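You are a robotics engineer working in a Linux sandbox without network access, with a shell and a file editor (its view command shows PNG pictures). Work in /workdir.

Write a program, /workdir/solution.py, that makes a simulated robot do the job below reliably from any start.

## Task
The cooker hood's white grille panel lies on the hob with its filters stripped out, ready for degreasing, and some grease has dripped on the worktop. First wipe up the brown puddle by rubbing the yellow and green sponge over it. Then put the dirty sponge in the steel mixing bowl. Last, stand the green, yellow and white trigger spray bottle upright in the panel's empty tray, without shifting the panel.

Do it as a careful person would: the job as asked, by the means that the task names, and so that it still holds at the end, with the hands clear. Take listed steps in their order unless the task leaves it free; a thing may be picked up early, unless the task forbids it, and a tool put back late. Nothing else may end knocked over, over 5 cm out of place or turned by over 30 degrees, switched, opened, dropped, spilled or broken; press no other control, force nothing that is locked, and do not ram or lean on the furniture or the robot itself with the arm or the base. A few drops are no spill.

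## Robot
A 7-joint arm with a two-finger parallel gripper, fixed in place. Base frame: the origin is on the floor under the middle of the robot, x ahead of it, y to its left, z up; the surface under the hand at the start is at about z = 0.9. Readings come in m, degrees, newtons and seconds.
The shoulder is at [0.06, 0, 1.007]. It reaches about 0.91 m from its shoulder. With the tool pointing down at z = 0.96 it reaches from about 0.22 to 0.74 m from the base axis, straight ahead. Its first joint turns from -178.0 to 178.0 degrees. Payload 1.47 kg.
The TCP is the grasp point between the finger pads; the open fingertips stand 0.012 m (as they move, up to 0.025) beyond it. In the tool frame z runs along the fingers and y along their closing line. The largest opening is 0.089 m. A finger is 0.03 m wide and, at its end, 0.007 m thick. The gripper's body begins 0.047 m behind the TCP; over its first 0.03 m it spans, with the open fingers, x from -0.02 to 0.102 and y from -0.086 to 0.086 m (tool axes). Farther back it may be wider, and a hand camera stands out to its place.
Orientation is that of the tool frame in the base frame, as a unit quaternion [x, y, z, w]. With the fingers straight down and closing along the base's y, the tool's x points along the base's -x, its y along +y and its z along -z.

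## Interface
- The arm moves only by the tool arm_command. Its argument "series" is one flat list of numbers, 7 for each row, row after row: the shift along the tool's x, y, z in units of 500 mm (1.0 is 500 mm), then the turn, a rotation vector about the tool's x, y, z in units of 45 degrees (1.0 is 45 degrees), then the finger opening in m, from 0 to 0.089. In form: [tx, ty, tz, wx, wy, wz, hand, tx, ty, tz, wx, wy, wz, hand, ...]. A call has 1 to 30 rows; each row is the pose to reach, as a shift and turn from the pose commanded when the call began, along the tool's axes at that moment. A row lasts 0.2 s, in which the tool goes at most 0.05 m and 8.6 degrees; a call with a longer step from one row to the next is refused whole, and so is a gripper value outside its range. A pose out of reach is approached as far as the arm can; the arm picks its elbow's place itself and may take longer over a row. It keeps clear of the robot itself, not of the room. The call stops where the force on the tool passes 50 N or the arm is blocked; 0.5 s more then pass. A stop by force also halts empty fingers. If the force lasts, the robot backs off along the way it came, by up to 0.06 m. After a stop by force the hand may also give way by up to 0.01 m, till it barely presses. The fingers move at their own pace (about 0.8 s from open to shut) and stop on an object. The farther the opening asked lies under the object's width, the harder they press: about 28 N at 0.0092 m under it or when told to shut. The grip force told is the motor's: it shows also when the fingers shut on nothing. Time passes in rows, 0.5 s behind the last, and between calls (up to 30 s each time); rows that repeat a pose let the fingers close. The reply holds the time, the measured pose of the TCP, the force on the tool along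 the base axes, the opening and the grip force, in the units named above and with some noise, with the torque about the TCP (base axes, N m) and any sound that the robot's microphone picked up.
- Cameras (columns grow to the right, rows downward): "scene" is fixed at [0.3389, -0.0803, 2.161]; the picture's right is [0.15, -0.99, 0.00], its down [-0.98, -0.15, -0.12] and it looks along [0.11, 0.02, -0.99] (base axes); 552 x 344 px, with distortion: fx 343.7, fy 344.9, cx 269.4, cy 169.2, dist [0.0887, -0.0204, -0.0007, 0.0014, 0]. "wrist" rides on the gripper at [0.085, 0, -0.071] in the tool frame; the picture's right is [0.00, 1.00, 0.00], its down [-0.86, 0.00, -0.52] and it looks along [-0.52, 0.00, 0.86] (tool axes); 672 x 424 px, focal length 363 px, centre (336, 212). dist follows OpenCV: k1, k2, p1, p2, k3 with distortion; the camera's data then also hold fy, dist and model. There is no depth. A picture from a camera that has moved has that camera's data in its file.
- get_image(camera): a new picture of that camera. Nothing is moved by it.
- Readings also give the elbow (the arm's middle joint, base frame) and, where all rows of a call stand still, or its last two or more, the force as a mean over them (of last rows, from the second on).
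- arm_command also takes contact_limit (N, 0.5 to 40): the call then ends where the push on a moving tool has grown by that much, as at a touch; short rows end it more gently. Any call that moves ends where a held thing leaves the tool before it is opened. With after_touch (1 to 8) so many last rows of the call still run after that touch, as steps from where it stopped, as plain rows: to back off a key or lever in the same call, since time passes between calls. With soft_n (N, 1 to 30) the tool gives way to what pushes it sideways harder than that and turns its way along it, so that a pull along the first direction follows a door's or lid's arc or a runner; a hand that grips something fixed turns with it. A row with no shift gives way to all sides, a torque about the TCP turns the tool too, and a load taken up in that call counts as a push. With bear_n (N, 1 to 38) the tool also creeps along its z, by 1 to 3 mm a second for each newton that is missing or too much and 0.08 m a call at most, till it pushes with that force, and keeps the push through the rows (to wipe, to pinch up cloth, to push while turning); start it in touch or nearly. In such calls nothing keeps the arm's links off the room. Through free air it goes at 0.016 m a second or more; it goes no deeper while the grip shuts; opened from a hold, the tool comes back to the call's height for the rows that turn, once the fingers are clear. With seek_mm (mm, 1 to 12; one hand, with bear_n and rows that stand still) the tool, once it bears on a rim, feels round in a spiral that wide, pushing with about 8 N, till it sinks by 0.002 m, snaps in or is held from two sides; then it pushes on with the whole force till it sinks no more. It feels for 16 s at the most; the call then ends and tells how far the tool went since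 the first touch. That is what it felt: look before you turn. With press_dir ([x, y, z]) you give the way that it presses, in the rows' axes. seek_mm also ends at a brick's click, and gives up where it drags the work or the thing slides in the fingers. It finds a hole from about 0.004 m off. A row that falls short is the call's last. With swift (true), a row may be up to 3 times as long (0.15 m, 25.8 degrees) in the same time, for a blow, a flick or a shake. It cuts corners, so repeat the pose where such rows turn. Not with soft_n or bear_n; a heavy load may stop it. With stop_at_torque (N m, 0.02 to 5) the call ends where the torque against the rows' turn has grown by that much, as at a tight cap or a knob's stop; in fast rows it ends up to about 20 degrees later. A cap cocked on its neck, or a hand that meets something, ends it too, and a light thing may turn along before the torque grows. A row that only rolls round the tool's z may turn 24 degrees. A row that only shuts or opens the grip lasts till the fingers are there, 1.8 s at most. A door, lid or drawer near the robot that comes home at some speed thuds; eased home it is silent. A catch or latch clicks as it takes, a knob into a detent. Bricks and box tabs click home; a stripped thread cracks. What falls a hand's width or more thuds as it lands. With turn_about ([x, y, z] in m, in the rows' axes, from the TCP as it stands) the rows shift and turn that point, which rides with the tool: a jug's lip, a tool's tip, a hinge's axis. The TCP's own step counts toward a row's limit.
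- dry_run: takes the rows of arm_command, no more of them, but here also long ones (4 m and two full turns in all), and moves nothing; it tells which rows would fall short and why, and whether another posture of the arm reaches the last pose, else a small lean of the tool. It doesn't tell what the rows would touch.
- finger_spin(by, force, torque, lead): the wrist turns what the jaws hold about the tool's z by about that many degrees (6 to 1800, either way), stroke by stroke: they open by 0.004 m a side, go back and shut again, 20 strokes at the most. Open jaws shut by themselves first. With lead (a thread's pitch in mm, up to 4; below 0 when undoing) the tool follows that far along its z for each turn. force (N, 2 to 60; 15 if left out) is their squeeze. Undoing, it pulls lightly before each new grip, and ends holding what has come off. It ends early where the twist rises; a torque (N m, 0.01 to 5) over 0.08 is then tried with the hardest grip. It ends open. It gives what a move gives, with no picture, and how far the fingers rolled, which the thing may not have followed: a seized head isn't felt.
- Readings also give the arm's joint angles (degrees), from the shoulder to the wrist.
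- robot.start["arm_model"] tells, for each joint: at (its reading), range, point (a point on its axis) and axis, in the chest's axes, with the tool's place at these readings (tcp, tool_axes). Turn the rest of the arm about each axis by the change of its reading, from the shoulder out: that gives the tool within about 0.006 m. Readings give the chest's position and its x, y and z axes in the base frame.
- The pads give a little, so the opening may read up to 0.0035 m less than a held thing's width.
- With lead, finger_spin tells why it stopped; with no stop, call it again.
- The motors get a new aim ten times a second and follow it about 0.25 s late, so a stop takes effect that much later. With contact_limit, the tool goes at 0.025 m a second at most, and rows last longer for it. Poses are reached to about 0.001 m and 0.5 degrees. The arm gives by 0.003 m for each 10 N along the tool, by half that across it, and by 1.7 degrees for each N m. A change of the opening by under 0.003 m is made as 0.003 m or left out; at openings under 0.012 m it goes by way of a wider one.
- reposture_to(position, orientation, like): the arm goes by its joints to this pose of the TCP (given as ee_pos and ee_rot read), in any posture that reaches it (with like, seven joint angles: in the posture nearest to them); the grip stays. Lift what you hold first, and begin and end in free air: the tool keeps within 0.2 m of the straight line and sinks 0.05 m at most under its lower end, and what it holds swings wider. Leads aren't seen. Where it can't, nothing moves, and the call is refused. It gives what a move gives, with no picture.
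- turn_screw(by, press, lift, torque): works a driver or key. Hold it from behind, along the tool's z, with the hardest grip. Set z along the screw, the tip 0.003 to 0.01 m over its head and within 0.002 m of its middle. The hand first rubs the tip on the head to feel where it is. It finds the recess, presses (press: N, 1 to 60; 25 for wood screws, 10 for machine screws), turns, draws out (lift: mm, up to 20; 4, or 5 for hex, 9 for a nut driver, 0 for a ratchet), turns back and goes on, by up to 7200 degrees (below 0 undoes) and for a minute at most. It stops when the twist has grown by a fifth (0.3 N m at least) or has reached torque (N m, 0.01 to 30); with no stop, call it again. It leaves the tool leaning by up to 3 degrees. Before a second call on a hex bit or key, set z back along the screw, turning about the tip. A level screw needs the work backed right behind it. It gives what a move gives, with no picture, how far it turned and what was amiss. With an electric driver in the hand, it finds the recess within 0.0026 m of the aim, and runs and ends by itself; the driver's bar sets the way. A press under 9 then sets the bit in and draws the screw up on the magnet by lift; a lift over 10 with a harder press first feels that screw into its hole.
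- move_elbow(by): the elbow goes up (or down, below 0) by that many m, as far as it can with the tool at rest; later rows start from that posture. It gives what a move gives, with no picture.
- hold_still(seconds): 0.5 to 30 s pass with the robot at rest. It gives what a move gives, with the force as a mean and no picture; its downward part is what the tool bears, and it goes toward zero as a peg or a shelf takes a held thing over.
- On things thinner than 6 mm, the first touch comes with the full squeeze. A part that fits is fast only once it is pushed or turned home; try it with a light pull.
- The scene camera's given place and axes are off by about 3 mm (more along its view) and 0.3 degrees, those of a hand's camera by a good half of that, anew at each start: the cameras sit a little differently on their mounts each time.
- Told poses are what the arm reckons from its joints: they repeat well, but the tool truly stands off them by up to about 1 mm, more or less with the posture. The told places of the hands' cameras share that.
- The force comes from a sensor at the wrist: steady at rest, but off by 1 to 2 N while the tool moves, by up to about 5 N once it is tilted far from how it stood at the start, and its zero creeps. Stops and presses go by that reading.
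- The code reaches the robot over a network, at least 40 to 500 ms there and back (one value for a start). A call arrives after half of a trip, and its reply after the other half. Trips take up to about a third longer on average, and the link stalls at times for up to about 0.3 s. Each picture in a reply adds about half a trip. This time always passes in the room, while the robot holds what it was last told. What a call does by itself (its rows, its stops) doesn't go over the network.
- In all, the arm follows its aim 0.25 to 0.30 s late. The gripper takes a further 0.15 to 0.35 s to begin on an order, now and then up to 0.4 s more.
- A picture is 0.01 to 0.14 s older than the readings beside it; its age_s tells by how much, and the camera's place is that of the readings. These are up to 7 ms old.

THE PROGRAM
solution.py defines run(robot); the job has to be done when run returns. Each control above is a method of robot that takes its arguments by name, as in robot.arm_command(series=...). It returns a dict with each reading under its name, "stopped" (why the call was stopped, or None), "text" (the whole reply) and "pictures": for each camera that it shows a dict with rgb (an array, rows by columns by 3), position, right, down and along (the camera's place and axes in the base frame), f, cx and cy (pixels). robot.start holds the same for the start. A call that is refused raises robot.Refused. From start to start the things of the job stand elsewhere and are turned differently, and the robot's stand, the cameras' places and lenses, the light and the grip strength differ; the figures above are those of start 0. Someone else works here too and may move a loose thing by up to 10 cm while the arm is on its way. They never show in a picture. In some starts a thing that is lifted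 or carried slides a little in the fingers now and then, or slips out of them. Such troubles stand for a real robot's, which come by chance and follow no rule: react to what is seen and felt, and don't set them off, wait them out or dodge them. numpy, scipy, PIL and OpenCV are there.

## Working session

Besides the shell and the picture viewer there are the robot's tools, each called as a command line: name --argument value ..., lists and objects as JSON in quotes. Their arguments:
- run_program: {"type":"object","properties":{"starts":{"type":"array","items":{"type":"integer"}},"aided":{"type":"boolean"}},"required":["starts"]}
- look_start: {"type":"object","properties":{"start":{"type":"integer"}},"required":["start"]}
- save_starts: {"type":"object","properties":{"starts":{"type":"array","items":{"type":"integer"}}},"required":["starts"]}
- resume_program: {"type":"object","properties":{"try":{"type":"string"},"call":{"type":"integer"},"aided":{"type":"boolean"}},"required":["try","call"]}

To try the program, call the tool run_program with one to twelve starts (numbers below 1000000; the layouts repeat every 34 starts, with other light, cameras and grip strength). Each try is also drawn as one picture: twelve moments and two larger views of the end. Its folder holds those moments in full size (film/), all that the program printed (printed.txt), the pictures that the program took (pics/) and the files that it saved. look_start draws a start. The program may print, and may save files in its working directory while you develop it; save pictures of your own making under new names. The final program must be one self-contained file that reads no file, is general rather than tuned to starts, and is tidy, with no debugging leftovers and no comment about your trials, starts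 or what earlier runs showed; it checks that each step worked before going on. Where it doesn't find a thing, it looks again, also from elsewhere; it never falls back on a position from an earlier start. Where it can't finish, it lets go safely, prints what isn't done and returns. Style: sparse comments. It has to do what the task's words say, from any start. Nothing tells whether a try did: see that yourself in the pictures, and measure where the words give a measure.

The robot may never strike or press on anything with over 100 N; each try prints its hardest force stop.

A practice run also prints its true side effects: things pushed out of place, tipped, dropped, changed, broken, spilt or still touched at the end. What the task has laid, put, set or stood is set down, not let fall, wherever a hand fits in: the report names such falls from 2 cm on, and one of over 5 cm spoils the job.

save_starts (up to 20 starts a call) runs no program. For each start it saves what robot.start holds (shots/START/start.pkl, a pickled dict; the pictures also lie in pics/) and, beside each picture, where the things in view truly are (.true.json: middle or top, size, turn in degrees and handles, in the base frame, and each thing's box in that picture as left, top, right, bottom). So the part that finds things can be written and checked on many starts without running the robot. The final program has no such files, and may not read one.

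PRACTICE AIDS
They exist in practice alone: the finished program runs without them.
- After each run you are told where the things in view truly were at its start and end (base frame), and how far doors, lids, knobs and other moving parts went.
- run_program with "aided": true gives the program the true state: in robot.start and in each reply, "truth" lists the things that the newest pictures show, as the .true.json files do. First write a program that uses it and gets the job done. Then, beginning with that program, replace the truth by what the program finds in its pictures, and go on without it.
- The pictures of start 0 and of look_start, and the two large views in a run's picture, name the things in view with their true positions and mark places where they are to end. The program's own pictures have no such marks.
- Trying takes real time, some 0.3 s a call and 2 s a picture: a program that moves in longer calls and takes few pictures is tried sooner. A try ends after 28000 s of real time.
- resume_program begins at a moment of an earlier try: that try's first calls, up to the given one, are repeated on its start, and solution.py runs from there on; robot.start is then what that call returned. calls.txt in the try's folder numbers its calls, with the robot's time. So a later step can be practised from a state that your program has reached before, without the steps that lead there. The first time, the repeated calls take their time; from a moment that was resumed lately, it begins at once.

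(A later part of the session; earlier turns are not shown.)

```bash
cd /workdir && wc -l src/*.py && cat src/a_head.py src/d_move.py
```

```text
   51 src/a_head.py
  409 src/b_see.py
  193 src/c_model.py
  126 src/d_move.py
  528 src/e_job.py
   42 src/z_debug.py
 1349 total
"""Wipe up the puddle, put the sponge in the bowl, stand the spray bottle in the tray."""
from contextlib import suppress
from dataclasses import dataclass, replace
from itertools import product

import cv2
import numpy as np
from scipy.optimize import minimize
from scipy.spatial.transform import Rotation

UP = np.array([0.0, 0.0, 1.0])
TOP = 0.9                                   # height of the worktop
TRAY = TOP + 0.047                          # height of the tray's floor
TRAY_RIM = TOP + 0.058
GRILLE, ROW_PITCH = (0.16, 0.246), 0.041    # half depth and half width of the slotted area
SPONGE = np.array([0.09, 0.06, 0.031])
BOWL_R, BOWL_RIM, BOWL_FLOOR = 0.13, TOP + 0.125, TOP + 0.007
OPEN = 0.089
CAMERA = np.array([0.085, 0, -0.071])       # in the tool frame
BOTTLE_R = 0.0287
GREEN_BAND, YELLOW_BAND = (0.006, 0.099), (0.099, 0.146)    # above the bottle's foot


class Trouble(Exception):
    """A step cannot be carried out."""


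def unit(v):
    return np.asarray(v, float) / np.linalg.norm(v)


def heading(angle):
    return np.array([np.cos(angle), np.sin(angle), 0.0])


def at_height(p, z):
    return np.array([p[0], p[1], z])


def flat_distance(a, b):
    return float(np.hypot(a[0] - b[0], a[1] - b[1]))


def turn(axis, angle):
    return Rotation.from_rotvec(np.asarray(axis) * angle).as_matrix()


def angle_between(a, b):
    return float(Rotation.from_matrix(a.T @ b).magnitude())


# ---------------------------------------------------------------- moving

def shifted(pose, shift):
    return pose[0] + shift, pose[1]


def raised(pose, z):
    return at_height(pose[0], z), pose[1]


def backed(pose, distance):
    return shifted(pose, -distance * pose[1][:, 2])


def straight_ways(here, goal):
    """Routes from one pose to another: direct or over a height, rolling either way round."""
    top = max(here[0][2], goal[0][2])
    for a, b in [(here, goal)] + [(raised(here, top + lift), raised(goal, top + lift))
                                  for lift in (0, 0.05, 0.1, 0.16)]:
        yield [here, a, b, goal]
        if angle_between(a[1], b[1]) > 1.5:
            halfway = turn(Rotation.from_matrix(b[1] @ a[1].T).as_rotvec(), 0.5) @ a[1]
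            yield [here, a, ((a[0] + b[0]) / 2, halfway @ turn(UP, np.pi)), b, goal]


class Arm:
    def __init__(self, robot):
        self.robot, self.state = robot, robot.start
        self.kinematics = Kinematics(robot.start)
        self.opening = OPEN
        self.load = np.zeros((0, 4))        # the held thing, as balls in the tool frame

    @property
    def pose(self):
        return np.array(self.state["ee_pos"]), Rotation.from_quat(self.state["ee_rot"]).as_matrix()

    @property
    def joints(self):
        return np.radians(self.state["joint angles"])

    def follow(self, *route, step=0.04, **options):
        """Moves along straight legs; tells whether the tool got through them unstopped."""
        poses = along([self.pose, *route], step, min(0.14, step * 4))[1:]
        for first in range(0, len(poses), 29):
            position, rotation = self.pose
            rows = [[*(rotation.T @ (p - position) / 0.5),
                     *(Rotation.from_matrix(rotation.T @ r).as_rotvec() / (np.pi / 4)), self.opening]
                    for p, r in poses[first:first + 29]]
            if first + 29 >= len(poses) and not options:
                rows.append(rows[-1])
            self.state = self.robot.arm_command(series=[float(v) for row in rows for v in row], **options)
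            if self.state["stopped"]:
                return False
        return flat_distance(self.pose[0], route[-1][0]) < 0.015

    def reposture(self, pose, like):
        self.state = self.robot.reposture_to(
            position=pose[0].tolist(), orientation=Rotation.from_matrix(pose[1]).as_quat().tolist(),
            like=np.degrees(like).tolist())
        return not self.state["stopped"]

    def grip(self, opening):
        self.opening = opening
        self.state = self.robot.arm_command(series=[0.0] * 6 + [float(opening)])

    def hand_gap(self, route, room, opening=None, ignore=()):
        balls = np.vstack([hand_balls(self.opening if opening is None else opening), self.load])
        return room.gap(placed(balls, along(route)), ignore)

    def trace(self, route, q, room):
        """Follows a route from each posture. Gives the end postures and a merit, 0 where it fails."""
        merit = np.ones(len(q))
        for pose in along(route, 0.05, 0.25):
            if not merit.any():
                break
            q, reached = self.kinematics.solve(pose, q, 6)
            space = (room.gap(self.kinematics.link_balls(q)) - 0.005) / 0.035
            merit = np.maximum(np.min([merit, space, self.kinematics.ease(q), reached], 0), 0)
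        return q, merit

    def merit(self, route, room):
        """How well the best posture follows the route."""
        q = self.kinematics.postures(route[0], self.joints)
        return self.trace(route, q, room)[1].max(initial=0)

    def sweep_is_clear(self, start, end, room, margin):
        count = int(np.abs(end - start).max() / 0.08) + 2
        q = start + (end - start) * np.linspace(0, 1, count)[:, None]
        _, _, position, rotation = self.kinematics.forward(q)
        hand = placed(np.vstack([hand_balls(self.opening), self.load]), zip(position, rotation))
        gaps = np.minimum(room.gap(hand), room.gap(self.kinematics.link_balls(q)))
        return gaps.min() >= min(margin, gaps[0], gaps[-1]) - 0.002

    def go_to(self, route, room):
        """Brings the tool to the start of a route, in a posture that can follow the rest of it."""
        here, goal = self.pose, route[0]
        wanted = self.merit(route, room)
        if wanted <= 0:
            raise Trouble("a pose is out of reach")
        ends = self.hand_gap([here], room)[0], self.hand_gap([goal], room)[0]
        for way in straight_ways(here, goal):
            if self.hand_gap(way, room).min() < min(0.025, *ends) - 0.002:
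                continue
            q, passable = self.trace(way, self.joints[None], room)
            if passable[0] > 0 and self.trace(route, q, room)[1][0] >= 0.6 * wanted:
                return self.follow(*way[1:])
        for lift, drop in sorted(product((0, 0.06, 0.14, 0.22), (0, 0.08, 0.16)), key=sum):
            start, end = shifted(here, lift * UP), shifted(goal, drop * UP)
            if any(self.hand_gap(leg, room).min() < min(0.01, *ends) - 0.002 for leg in ([here, start], [end, goal])):
                continue
            first, passable = self.trace([here, start], self.joints[None], room)
            if lift and passable[0] <= 0:
                continue
            q = self.kinematics.postures(end, first[0])
            merit = self.trace([end] + route, q, room)[1]
            for k in np.argsort(0.1 * np.abs(q - first).max(1) - merit)[:8]:
                if merit[k] >= 0.5 * wanted and self.sweep_is_clear(first[0], q[k], room, 0.05):
                    if lift and not self.follow(start):
                        return False
                    try:
                        return self.reposture(end, q[k]) and (not drop or self.follow(goal))
                    except self.robot.Refused:
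                        continue
        raise Trouble("there is no free way to a pose")
```

```bash
cd /workdir && cat src/e_job.py | head -420
```

```text
# ---------------------------------------------------------------- the job

@dataclass
class Hold:
    """A grasp of the bottle's body with the camera toward its head, in the bottle's axes."""
    height: float
    azimuth: float
    dip: float
    opening: float

    def pose(self, bottle):
        place = self.height * UP - 0.008 * heading(self.azimuth)
        return bottle.foot + bottle.axes @ place, bottle.axes @ tool_axes(self.azimuth, self.dip)

    def approach(self, bottle):
        grasp = self.pose(bottle)
        if not bottle.upright:
            return [backed(grasp, 0.075), grasp]
        return [shifted(backed(grasp, 0.13), 0.1 * UP), backed(grasp, 0.13), backed(grasp, 0.06), grasp]

    def load(self):
        """The bottle as balls in the tool frame."""
        position, rotation = self.pose(Bottle(np.zeros(3), UP))
        return np.array([(*(height * UP - position) @ rotation, radius) for height, radius in
                         ((0.03, 0.031), (0.07, 0.03), (0.11, 0.03), (0.15, 0.03), (0.21, 0.045))])


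class Job:
    def __init__(self, robot):
        self.robot, self.arm = robot, Arm(robot)
        self.casts = {camera: colour_cast(picture) for camera, picture in robot.start["pictures"].items()}
        self.room = self.puddle = self.sponge = None
        self.wiped = False

    # ---- looking

    def picture(self, camera):
        return self.robot.get_image(camera=camera)["pictures"][camera]

    def look(self, camera):
        return View(self.picture(camera), self.casts[camera])

    def bearing(self, point):
        offset = point - self.arm.kinematics.shoulder
        return np.arctan2(offset[1], offset[0])

    def twist(self, pose):
        """How far a downward hand is turned from having its camera outward."""
        return angle_between(pointing_down(self.bearing(pose[0])), pose[1])

    def survey(self):
        """Finds the panel, the door, the bowl and the puddle, swinging the raised hand about if need be."""
        pictures = dict(self.robot.start["pictures"])
        for bearing in (0.0, 0.6, -0.5, 0.2, None):
            views = [View(pictures[camera], self.casts[camera]) for camera in ("scene", "wrist")]
            panel = self.room.panel if self.room else find_panel(views[0]) or find_panel(views[1])
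            if panel:
                if not self.room:
                    self.room = Room(panel)
                    self.casts = {camera: colour_cast(pictures[camera], panel) for camera in pictures}
                    views = [View(pictures[camera], self.casts[camera]) for camera in ("scene", "wrist")]
                for view in views:
                    self.note_bowl(view)
                self.room.wall = self.room.wall or find_wall(views[0], panel)
                self.room.bottle = self.room.bottle or find_bottle(views[0], self.room.floor_at)
                seen = [find_puddle(view, panel, self.room.bowl) for view in views] + [self.puddle]
                self.puddle = max((p for p in seen if p is not None), key=len, default=None)
                if self.room.bowl is not None and self.puddle is not None:
                    return
            if bearing is not None:
                self.swing_round(bearing)
                pictures = {camera: self.picture(camera) for camera in pictures}
        raise Trouble("the panel, the bowl or the puddle was not found")

    def swing_round(self, bearing):
        pose = at_height(0.42 * heading(bearing), 1.25), tool_axes(bearing, 0.9)
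        kinematics, joints = self.arm.kinematics, self.arm.joints
        q = kinematics.postures(pose, joints)
        self.arm.reposture(pose, q[np.argmax(kinematics.ease(q) - 0.2 * np.abs(q - joints).max(1))])

    def note_bowl(self, view):
        bowl = find_bowl(view, self.room.panel)
        if bowl is not None:
            self.room.bowl = bowl

    def look_closely(self, find, point, distance, views=2):
        """Points the hand's camera at a place, from several sides, until the thing shows."""
        arm = self.arm
        for aside in (0, 0.5, -0.5):
            for dip, extra in product((1.0, 0.7, 0.45), (0, 0.08)):
                rotation = tool_axes(self.bearing(point) + aside, dip)
                pose = point - rotation @ (unit((-0.38, 0, 0.92)) * (distance + extra) + CAMERA), rotation
                if arm.hand_gap([pose], self.room)[0] > 0.03 and arm.merit([pose], self.room) > 0.3:
                    arm.go_to([pose], self.room)
                    found, views = find(self.look("wrist"), self.room.floor_at), views - 1
                    if found or not views:
                        return found
                    break
        return None

    def search(self, find, hint):
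        """Looks for a thing from overhead, then with the hand's camera all over the worktop."""
        places = [self.room.panel.world((x, y, TOP)) for x, y in
                  ((-0.33, 0.3), (-0.33, -0.05), (-0.1, -0.46), (-0.33, -0.42), (-0.05, 0), (-0.3, 0.55), (0, 0.38))]
        if hint is not None:
            places = sorted([hint, *places], key=lambda place: flat_distance(place, hint))
        for place in places:
            found = find(self.look("scene"), self.room.floor_at) or self.look_closely(find, place, 0.38, 1)
            if found:
                return found
        return None

    # ---- the sponge

    def holds_sponge(self):
        if self.sponge and self.arm.state["gripper_force"] < 2.5:
            self.let_go(OPEN)
        return bool(self.sponge)

    def let_go(self, opening):
        self.arm.grip(opening)
        self.sponge, self.arm.load = None, np.zeros((0, 4))

    def sponge_grasp(self, sponge):
        """A grasp from straight above with room for the hand: its route and the opening."""
        arm, options = self.arm, []
        rise = 0.13 if self.room.in_bowl(sponge.centre) else 0.075
        for spare, flip in product((0.026, 0.014), (0, np.pi)):
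            opening = sponge.size[1] + spare
            grasp = sponge.centre + UP * (sponge.size[2] / 2 + 0.001), pointing_down(sponge.yaw + flip)
            route = [shifted(grasp, rise * UP), grasp]
            gap = arm.hand_gap(route, self.room, opening, ignore=("floor", "inside")).min()
            merit = arm.merit(route, self.room) if gap > 0.008 else 0
            if merit > 0.25:
                turning = 0.2 * self.twist(grasp) + 0.05 * angle_between(arm.pose[1], grasp[1])
                options.append((merit + min(gap, 0.02) * 20 + spare * 10 - turning, route, opening))
        return max(options, key=lambda option: option[0])[1:] if options else None

    def open_worktop(self, point, margin):
        """Whether the worktop is bare for this far round a point."""
        gap = self.room.gap(np.array([[*at_height(point, TOP + 0.005), 0]]), ignore=("floor",))
        return (self.room.panel.local(point)[0] > margin - 0.49 and gap > margin
                and flat_distance(point, self.room.bowl) > BOWL_R + margin)

    def drag_sponge(self, sponge):
        """Slides a sponge that is too far off or hemmed in to an open place, with closed fingertips."""
        arm, room = self.arm, self.room
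        top, puddle = sponge.centre + UP * sponge.size[2] / 2, self.puddle.mean(0)
        places = [room.panel.world((x, y, top[2])) for x in np.arange(-0.4, -0.25, 0.02)
                  for y in np.arange(-0.5, 0.5, 0.02)]
        places = [p for p in places if self.open_worktop(p, 0.085) and flat_distance(p, top) > 0.03
                  and 0.3 < flat_distance(p, arm.kinematics.shoulder) < 0.61]
        places.sort(key=lambda p: flat_distance(p, top) + 0.5 * max(0, 0.11 - flat_distance(p, puddle)))
        for place in places[:40:4]:
            slide = [(p + (0, 0, 0.012 - sponge.size[2] / 2), turn(UP, sponge.yaw)) for p in (top, place)]
            gaps = room.gap(placed(box_balls(sponge.size), along(slide, 0.01)), ignore=("floor",))
            if gaps.min() < min(gaps[0], 0.005) - 0.003:
                continue
            for dip, aside in product((1.4, 1.15, 0.9, 0.7, 0.5), (0, 0.6, -0.6, 1.3, -1.3, 2.2, -2.2)):
                rotation = tool_axes(self.bearing(top) + aside, dip)
                edge = rotation @ (-0.008, 0, finger_tip(0.004))
                route = [(p - edge, rotation) for p in (top + 0.04 * UP, top - 0.006 * UP, place - 0.006 * UP)]
                if arm.hand_gap(route, room, 0.004).min() > 0.01 and arm.merit(route, room) > 0.2:
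                    arm.grip(0.004)
                    if arm.go_to(route, room):
                        arm.follow(shifted(route[1], -0.008 * UP), step=0.01, contact_limit=4)
                    z = arm.pose[0][2]
                    if arm.state["stopped"] and abs(z - route[1][0][2]) < 0.016:
                        arm.follow(raised(route[2], z), step=0.012, bear_n=5, press_dir=(-rotation[2]).tolist())
                    arm.follow(shifted(arm.pose, 0.06 * UP))
                    return place
        raise Trouble("the sponge lies where the hand cannot take it")

    def take_sponge(self, sponge, route, opening):
        arm, (hover, grasp) = self.arm, route
        arm.opening, near = opening, shifted(grasp, 0.03 * UP)
        if arm.go_to(route, self.room) and arm.follow(near) and arm.follow(grasp, contact_limit=4):
            arm.grip(0.66 * sponge.size[1])
            arm.follow(near)
            if arm.state["gripper_force"] > 4:
                self.sponge = sponge
                arm.load = box_balls(sponge.size) + (0, 0, 0.003 + sponge.size[2] / 2, 0)
                return not self.room.in_bowl(sponge.centre) or arm.follow(hover)
            arm.follow(grasp, contact_limit=3)
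            arm.grip(opening)
        arm.follow(raised(arm.pose, hover[0][2]))
        return False

    def pick_sponge(self):
        arm, sponge, hint = self.arm, None, None
        for _ in range(10):
            self.note_bowl(self.look("scene"))
            sponge = sponge or self.search(find_sponge, hint)
            if not sponge:
                raise Trouble("the sponge was not found")
            hint, seen, grasp = sponge.centre, None, self.sponge_grasp(sponge)
            if grasp:
                arm.opening = grasp[1]
                arm.go_to(grasp[0], self.room)
                seen = find_sponge(self.look("wrist"), self.room.floor_at)
            seen = seen or self.look_closely(find_sponge, hint, 0.25)
            if not seen or flat_distance(seen.centre, hint) > 0.025:
                sponge = seen
                continue
            sponge, grasp = None, self.sponge_grasp(seen)
            if not grasp:
                hint = self.drag_sponge(seen)
            elif self.take_sponge(seen, *grasp) and self.holds_sponge():
                return
        raise Trouble("the sponge could not be picked up")

    # ---- wiping

    def grease_left(self):
        """Looks past the held sponge at the puddle's place and gives the points that are still brown."""
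        arm, middle, poses = self.arm, self.puddle.mean(0), []
        for azimuth, side in product(np.radians(np.arange(0, 360, 15)), (-1, 1)):
            rotation = pointing_down(azimuth)
            pose = at_height(middle + rotation @ (0.01, 0.16 * side, 0), TOP + 0.19), rotation
            if self.twist(pose) < 1.9:
                cost = angle_between(arm.pose[1], rotation) + 2 * flat_distance(arm.pose[0], pose[0])
                poses.append((cost + 0.3 * self.twist(pose) + 3 * (not self.open_worktop(pose[0], 0.06)), pose))
        tried = []
        for _, pose in sorted(poses, key=lambda option: option[0]):
            if len(tried) == 4 or any(flat_distance(pose[0], other) < 0.1 for other in tried):
                continue
            if arm.hand_gap([pose], self.room)[0] > 0.02 and arm.merit([pose], self.room) > 0.5:
                tried.append(pose[0])
                arm.go_to([pose], self.room)
                if not self.holds_sponge():
                    return None
                grease = find_grease(self.look("wrist"), self.puddle, self.room)
                if grease is not None:
                    return grease
        return self.puddle

    def rub_plan(self, grease):
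        """Lanes over the grease, to and fro, at the turn of the hand that covers most of it."""
        arm, (length, width, height), plans = self.arm, self.sponge.size, []
        balls = np.vstack([hand_balls(arm.opening), arm.load])
        for azimuth in self.room.panel.yaw + np.radians(np.arange(0, 360, 15)):
            axes, rotation = turn(UP, azimuth), pointing_down(azimuth)
            local = grease @ axes
            low, high = local.min(0), local.max(0)
            inset = min(0.12 * width, (high[1] - low[1]) / 2)
            count = int(np.ceil((high[1] - low[1] - 2 * inset) / (0.36 * width))) + 1
            xs = np.arange(low[0] - 0.025, high[0] + 0.03, 0.005)
            route, covered, travel = [], np.zeros(len(grease), bool), 0
            for y in np.linspace(low[1] + inset, high[1] - inset, count):
                poses = [(axes @ (x, y, TOP + height + 0.003), rotation) for x in xs]
                free = np.flatnonzero(self.room.gap(placed(balls, poses), ignore=("floor",)) > 0.014)
                if len(free) > 3 and np.ptp(free) < len(free):
                    route += [poses[free[-1]], poses[free[0]], poses[free[-1]]]
                    travel += len(free) / len(xs) / count
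                    covered |= ((np.abs(local[:, 1] - y) < 0.35 * width) & (local[:, 0] > xs[free[0]] - 0.35 * length)
                                & (local[:, 0] < xs[free[-1]] + 0.35 * length))
            if route and arm.hand_gap(route, self.room, ignore=("floor",)).min() > 0.01:
                turning = 0.05 * angle_between(arm.pose[1], rotation) + 0.5 * max(0, self.twist(route[0]) - 1.6)
                plans.append((5 * covered.mean() + travel - turning, route))
        for _, route in sorted(plans, key=lambda plan: -plan[0]):
            if arm.merit([shifted(route[0], 0.03 * UP)] + route, self.room) > 0.3:
                return route
        raise Trouble("the puddle cannot be reached")

    def rub(self, grease):
        """Tells whether the sponge went over all its lanes."""
        arm = self.arm
        self.note_bowl(self.look("scene"))
        route = self.rub_plan(grease)
        if not arm.go_to([shifted(route[0], 0.03 * UP)] + route, self.room) or not self.holds_sponge():
            return False
        arm.follow(shifted(route[0], -0.01 * UP), step=0.01, contact_limit=3)
        going = arm.pose[0][2] < route[0][0][2] + 0.028
        for first in range(1, len(route), 3):
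            strokes = [raised(pose, arm.pose[0][2]) for pose in route[first:first + 3]]
            going = going and self.holds_sponge() and arm.follow(*strokes, step=0.016, bear_n=5)
        arm.follow(shifted(arm.pose, 0.04 * UP))
        return going

    def wipe(self):
        rubs = 0
        for _ in range(10):
            if not self.holds_sponge():
                self.pick_sponge()
            grease = self.grease_left()
            if grease is None:
                continue
            if not len(grease) and self.wiped:
                return
            if rubs == 4:
                break
            if len(grease) and grease is not self.puddle:
                self.puddle = np.vstack([self.puddle, grease]) if self.wiped else grease
            rubs += self.rub(grease if len(grease) else self.puddle)
            self.wiped = self.wiped or rubs > 0
        raise Trouble("some grease is left")

    # ---- the bowl

    def bowl_route(self):
        arm, bowl, height, routes = self.arm, self.room.bowl, self.sponge.size[2], []
        for azimuth in self.bearing(bowl) + np.radians(np.arange(-100, 101, 20)):
            low = at_height(bowl - 0.018 * heading(azimuth), BOWL_FLOOR + height), pointing_down(azimuth)
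            routes.append([raised(low, BOWL_RIM + height + 0.03), low])
        routes.sort(key=lambda route: angle_between(arm.pose[1], route[0][1]) + 0.9 * self.twist(route[0]))
        for route in routes:
            if (arm.hand_gap(route, self.room, ignore=("bowl", "inside", "floor")).min() > 0.02
                    and arm.merit(route, self.room) > 0.3):
                return route
        raise Trouble("the bowl is out of reach")

    def sponge_is_in_bowl(self):
        for camera in ("wrist", "scene"):
            view = self.look(camera)
            self.note_bowl(view)
            grid = plane(self.room.bowl, BOWL_FLOOR + 0.03, 0.09, 0.003)
            inside = np.linalg.norm(grid[..., :2] - self.room.bowl[:2], axis=2) < 0.09
            if view.sample(view.scourer | view.foam, grid)[inside].sum() * 0.003 ** 2 > 0.0012:
                return True
        return False

    def put_sponge_in_bowl(self):
        arm = self.arm
        for _ in range(6):
            if not self.holds_sponge():
                self.pick_sponge()
            self.note_bowl(self.look("scene"))
            aimed, (above, low) = self.room.bowl, self.bowl_route()
            if not arm.go_to([above, low], self.room) or not self.holds_sponge():
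                continue
            self.note_bowl(self.look("scene"))
            if flat_distance(aimed, self.room.bowl) > 0.012:
                continue
            arm.follow(shifted(low, -0.008 * UP), contact_limit=2.5)
            if self.holds_sponge() and arm.pose[0][2] > low[0][2] + 0.035:
                arm.follow(above)
                self.grease_left()
                continue
            self.let_go(0.075)
            arm.follow(raised(above, BOWL_RIM + 0.15))
            if self.sponge_is_in_bowl():
                return
        raise Trouble("the sponge is not in the bowl")

    # ---- the bottle

    def holds_for(self, bottle):
        """The grasps that leave room for the hand, with their scores, best first."""
        room, options = replace(self.room, bottle=bottle), []
        if bottle.upright:
            ahead, heights, asides, dips = self.bearing(bottle.foot), (0.142,), range(-70, 71, 10), (5, 14, 20, 26, 32)
        else:
            ahead, heights, asides, dips = 0, (0.07, 0.095, 0.125), range(-30, 31, 10), range(-36, 13, 8)
        for height, aside, dip, opening in product(heights, np.radians(asides), np.radians(dips), (OPEN, 0.077)):
            hold = Hold(height, ahead + aside, dip, opening)
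            route = hold.approach(bottle)
            gap = self.arm.hand_gap(route, room, opening, ignore=("bottle", "head", "floor")).min()
            if not bottle.upright:
                gap = min(gap, self.arm.hand_gap(route[-1:], room, opening)[0] + 0.003,
                          self.arm.hand_gap(route[-1:], room, 2 * BOTTLE_R, ignore=("bottle",))[0] + 0.003)
            if gap > 0.004:
                cost = 15 * (OPEN - opening) + 0.2 * abs(aside) + 0.8 * abs(dip - 0.2) + 5 * abs(height - 0.1)
                options.append((min(gap, 0.025) / 0.025 - cost, hold))
        return sorted(options, key=lambda option: -option[0])

    def tray_routes(self, bottle, hold):
        """Ways to lower the upright bottle into the tray and to back off from it."""
        centre = self.room.panel.centre
        skew = hold.azimuth - self.bearing(bottle.foot) if bottle.upright else 0.2
        for short, aside in product((0, 0.04, 0.08), (skew / 2, skew, -0.35, 0.35)):
            spot = centre - short * heading(self.bearing(centre))
            azimuth = self.bearing(spot) + aside
            stood = replace(hold, azimuth=azimuth).pose(Bottle(spot, UP))
            route = [shifted(stood, 0.042 * UP), stood, shifted(stood, 0.04 * UP - 0.12 * heading(azimuth))]
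            if self.arm.hand_gap(route, self.room, OPEN, ignore=("bottle", "head")).min() > 0.012:
                yield route

    def laying_routes(self, bottle, hold):
        """Ways to lay a fallen bottle down nearer to the robot, for a better grasp."""
        panel = self.room.panel
        for side, y in product((1, -1), (0.15, 0.25, 0.05, 0.35)):
            axis, middle = panel.axes @ (0, side, 0), panel.world((-0.33, y, TOP + BOTTLE_R))
            if not bottle.upright and all(self.open_worktop(middle + k * axis, 0.06) for k in (-0.1, 0, 0.14)):
                laid = hold.pose(Bottle(middle - 0.1 * axis, axis))
                route = [shifted(laid, 0.05 * UP), laid, backed(laid, 0.1)]
                if self.arm.hand_gap(route, self.room, OPEN, ignore=("bottle", "head", "floor")).min() > 0.015:
                    yield route

    def lift_route(self, bottle, hold, goal):
        """A standing bottle stays low as far as the hob; a lying one comes up and nearer, to be turned."""
        grasp = hold.pose(bottle)
        if not bottle.upright:
            near = self.arm.kinematics.shoulder + 0.52 * heading(self.bearing(grasp[0]))
            return [shifted(grasp, 0.02 * UP), shifted(backed(grasp, 0.075), 0.02 * UP),
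                    (at_height(near, 1.13), grasp[1])]
        low = [raised(pose, grasp[0][2] + 0.03) for pose in along([grasp, goal], 0.01)]
        gaps = self.room.gap(placed(hold.load(), low), ignore=("floor", "door", "bottle", "head"))
        edge = low[max(np.argmax(gaps < 0.06) - 1, 0)]
        return [low[0], edge, raised(edge, goal[0][2])]

    def bottle_plan(self, bottle):
        """The best grasp from which the arm also gets to the tray, or else nearer: it and its route there."""
        arm, room, best = self.arm, replace(self.room, bottle=None), None
        holds = self.holds_for(bottle)
        for routes in (self.tray_routes, self.laying_routes):
            for score, hold in holds:
                if best and score + 0.65 < best[0]:
                    break
                approach = hold.approach(bottle)
                for onward in routes(bottle, hold) if arm.merit(approach, room) > 0 else ():
                    route = approach + self.lift_route(bottle, hold, onward[0])
                    merit = min(0.7, *(arm.merit(leg, room) for leg in
                                       ([route + onward] if bottle.upright else [onward, route])))
                    if merit > 0 and (not best or score + merit > best[0]):
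                        best = score + merit, hold, onward
                    if merit > 0.4:
                        break
            if best:
                return best[1:]
        raise Trouble("the bottle is where the hand cannot take it")
```

```bash
cd /workdir && cat src/e_job.py | tail -n +421
```

```text
    def see_bottle(self):
        room, view = self.room, self.look("wrist")
        wall, bottle = find_wall(view, room.panel), find_bottle(view, room.floor_at)
        if wall and abs(wall - (room.wall or wall)) < 0.025:
            room.wall = wall
        room.bottle = bottle or room.bottle
        return bottle

    def close_in(self, bottle, hold):
        """Comes up to the bottle in stages, aiming anew at each. Gives it as last seen, or backs off."""
        arm, way_back, stages = self.arm, [], len(hold.approach(bottle)) - 1
        for stage in range(stages):
            way_back.insert(0, arm.pose)
            seen = self.see_bottle() or (stage > 0 and bottle)
            if not seen or seen.axis @ bottle.axis < 0.98 or np.linalg.norm(seen.middle - bottle.middle) > 0.02:
                break
            bottle, route = seen, hold.approach(seen)[stage:]
            if arm.hand_gap(route, self.room, ignore=("bottle", "head", "floor")).min() < 0.001:
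                break
            if not arm.follow(*route[:2], **({"contact_limit": 3} if len(route) == 2 else {})):
                break
        else:
            return bottle
        arm.follow(*way_back)
        return None

    def carry_bottle(self, bottle, hold, onward):
        """Lifts the bottle and sets it down at the route's goal; tells whether it was held all the way."""
        arm, (above, goal, _) = self.arm, onward
        arm.grip(0.04)
        if not 0.05 < arm.state["gripper_width"] < 0.064:
            return False
        arm.load, lift = hold.load(), self.lift_route(bottle, hold, above)
        self.room.bottle = None
        if bottle.upright:
            arrived = arm.follow(*lift, above, step=0.018)
        else:
            try:
                arrived = arm.follow(*lift, step=0.02) and arm.go_to(onward, self.room)
            except Trouble:
                arm.follow(*lift[::-1], step=0.02)
                raise
        if arrived:
            arm.follow(shifted(goal, -0.015 * UP), step=0.01, contact_limit=3)
        return arrived and arm.state["gripper_force"] > 5

    def stand_bottle_in_tray(self):
        arm, room, set_down = self.arm, self.room, False
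        hint = room.bottle.middle if room.bottle else room.panel.world((-0.1, -0.46, TOP))
        for attempt in range(10):
            self.note_bowl(self.look("scene"))
            bottle = (attempt > 0 and self.see_bottle()) or self.search(find_bottle, hint)
            if not bottle:
                raise Trouble("the bottle was not found")
            room.bottle, (x, y, z) = bottle, room.panel.local(bottle.foot)
            if set_down and bottle.upright and z > TOP + 0.03 and abs(x) < 0.14 and abs(y) < 0.22:
                return
            if not bottle.upright:
                bottle = room.bottle = self.look_closely(find_bottle, bottle.middle, 0.28) or bottle
            hint, (hold, onward) = bottle.middle, self.bottle_plan(bottle)
            arm.opening = hold.opening
            route = hold.approach(bottle) + self.lift_route(bottle, hold, onward[0])
            bottle = arm.go_to(route + onward if bottle.upright else route, room) and self.close_in(bottle, hold)
            if bottle:
                set_down = self.carry_bottle(bottle, hold, onward)
                self.release(onward[-1] if set_down else None)
                hint = arm.pose[0] + 0.11 * arm.pose[1][:, 2] - 0.05 * UP
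        raise Trouble("the bottle does not stand in the tray")

    # ---- giving way

    def release(self, back=None):
        """Sets down whatever is still held, opens the hand and backs it off."""
        arm = self.arm
        if not back and len(arm.load) and arm.state["gripper_force"] > 2.5:
            arm.follow(raised(arm.pose, TOP + 0.025), contact_limit=3)
        self.let_go(OPEN)
        away = backed(arm.pose, 0.11)
        arm.follow(back or raised(away, max(away[0][2], arm.pose[0][2]) + 0.01), step=0.02)

    def withdraw(self, keep_sponge):
        """Frees the hand and raises it over the worktop's front."""
        with suppress(Trouble, self.robot.Refused):
            if len(self.arm.load) and not (keep_sponge and self.sponge):
                self.release()
            place = self.room.panel.world((-0.33, 0.15, 1.18))
            self.arm.go_to([(place, pointing_down(self.bearing(place)))], self.room)


def run(robot):
    job = Job(robot)
    try:
        job.survey()
    except (Trouble, robot.Refused) as trouble:
        print(f"Nothing is done: {trouble}.")
        return
    for name, step in (("wiping up the puddle", job.wipe),
                       ("putting the sponge in the bowl", job.put_sponge_in_bowl),
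                       ("standing the bottle in the tray", job.stand_bottle_in_tray)):
        for last_try in (False, True):
            try:
                step()
                break
            except (Trouble, robot.Refused) as trouble:
                job.withdraw(keep_sponge=step == job.wipe or not last_try)
                if last_try:
                    print(f"Not done: {name}; {trouble}.")
```

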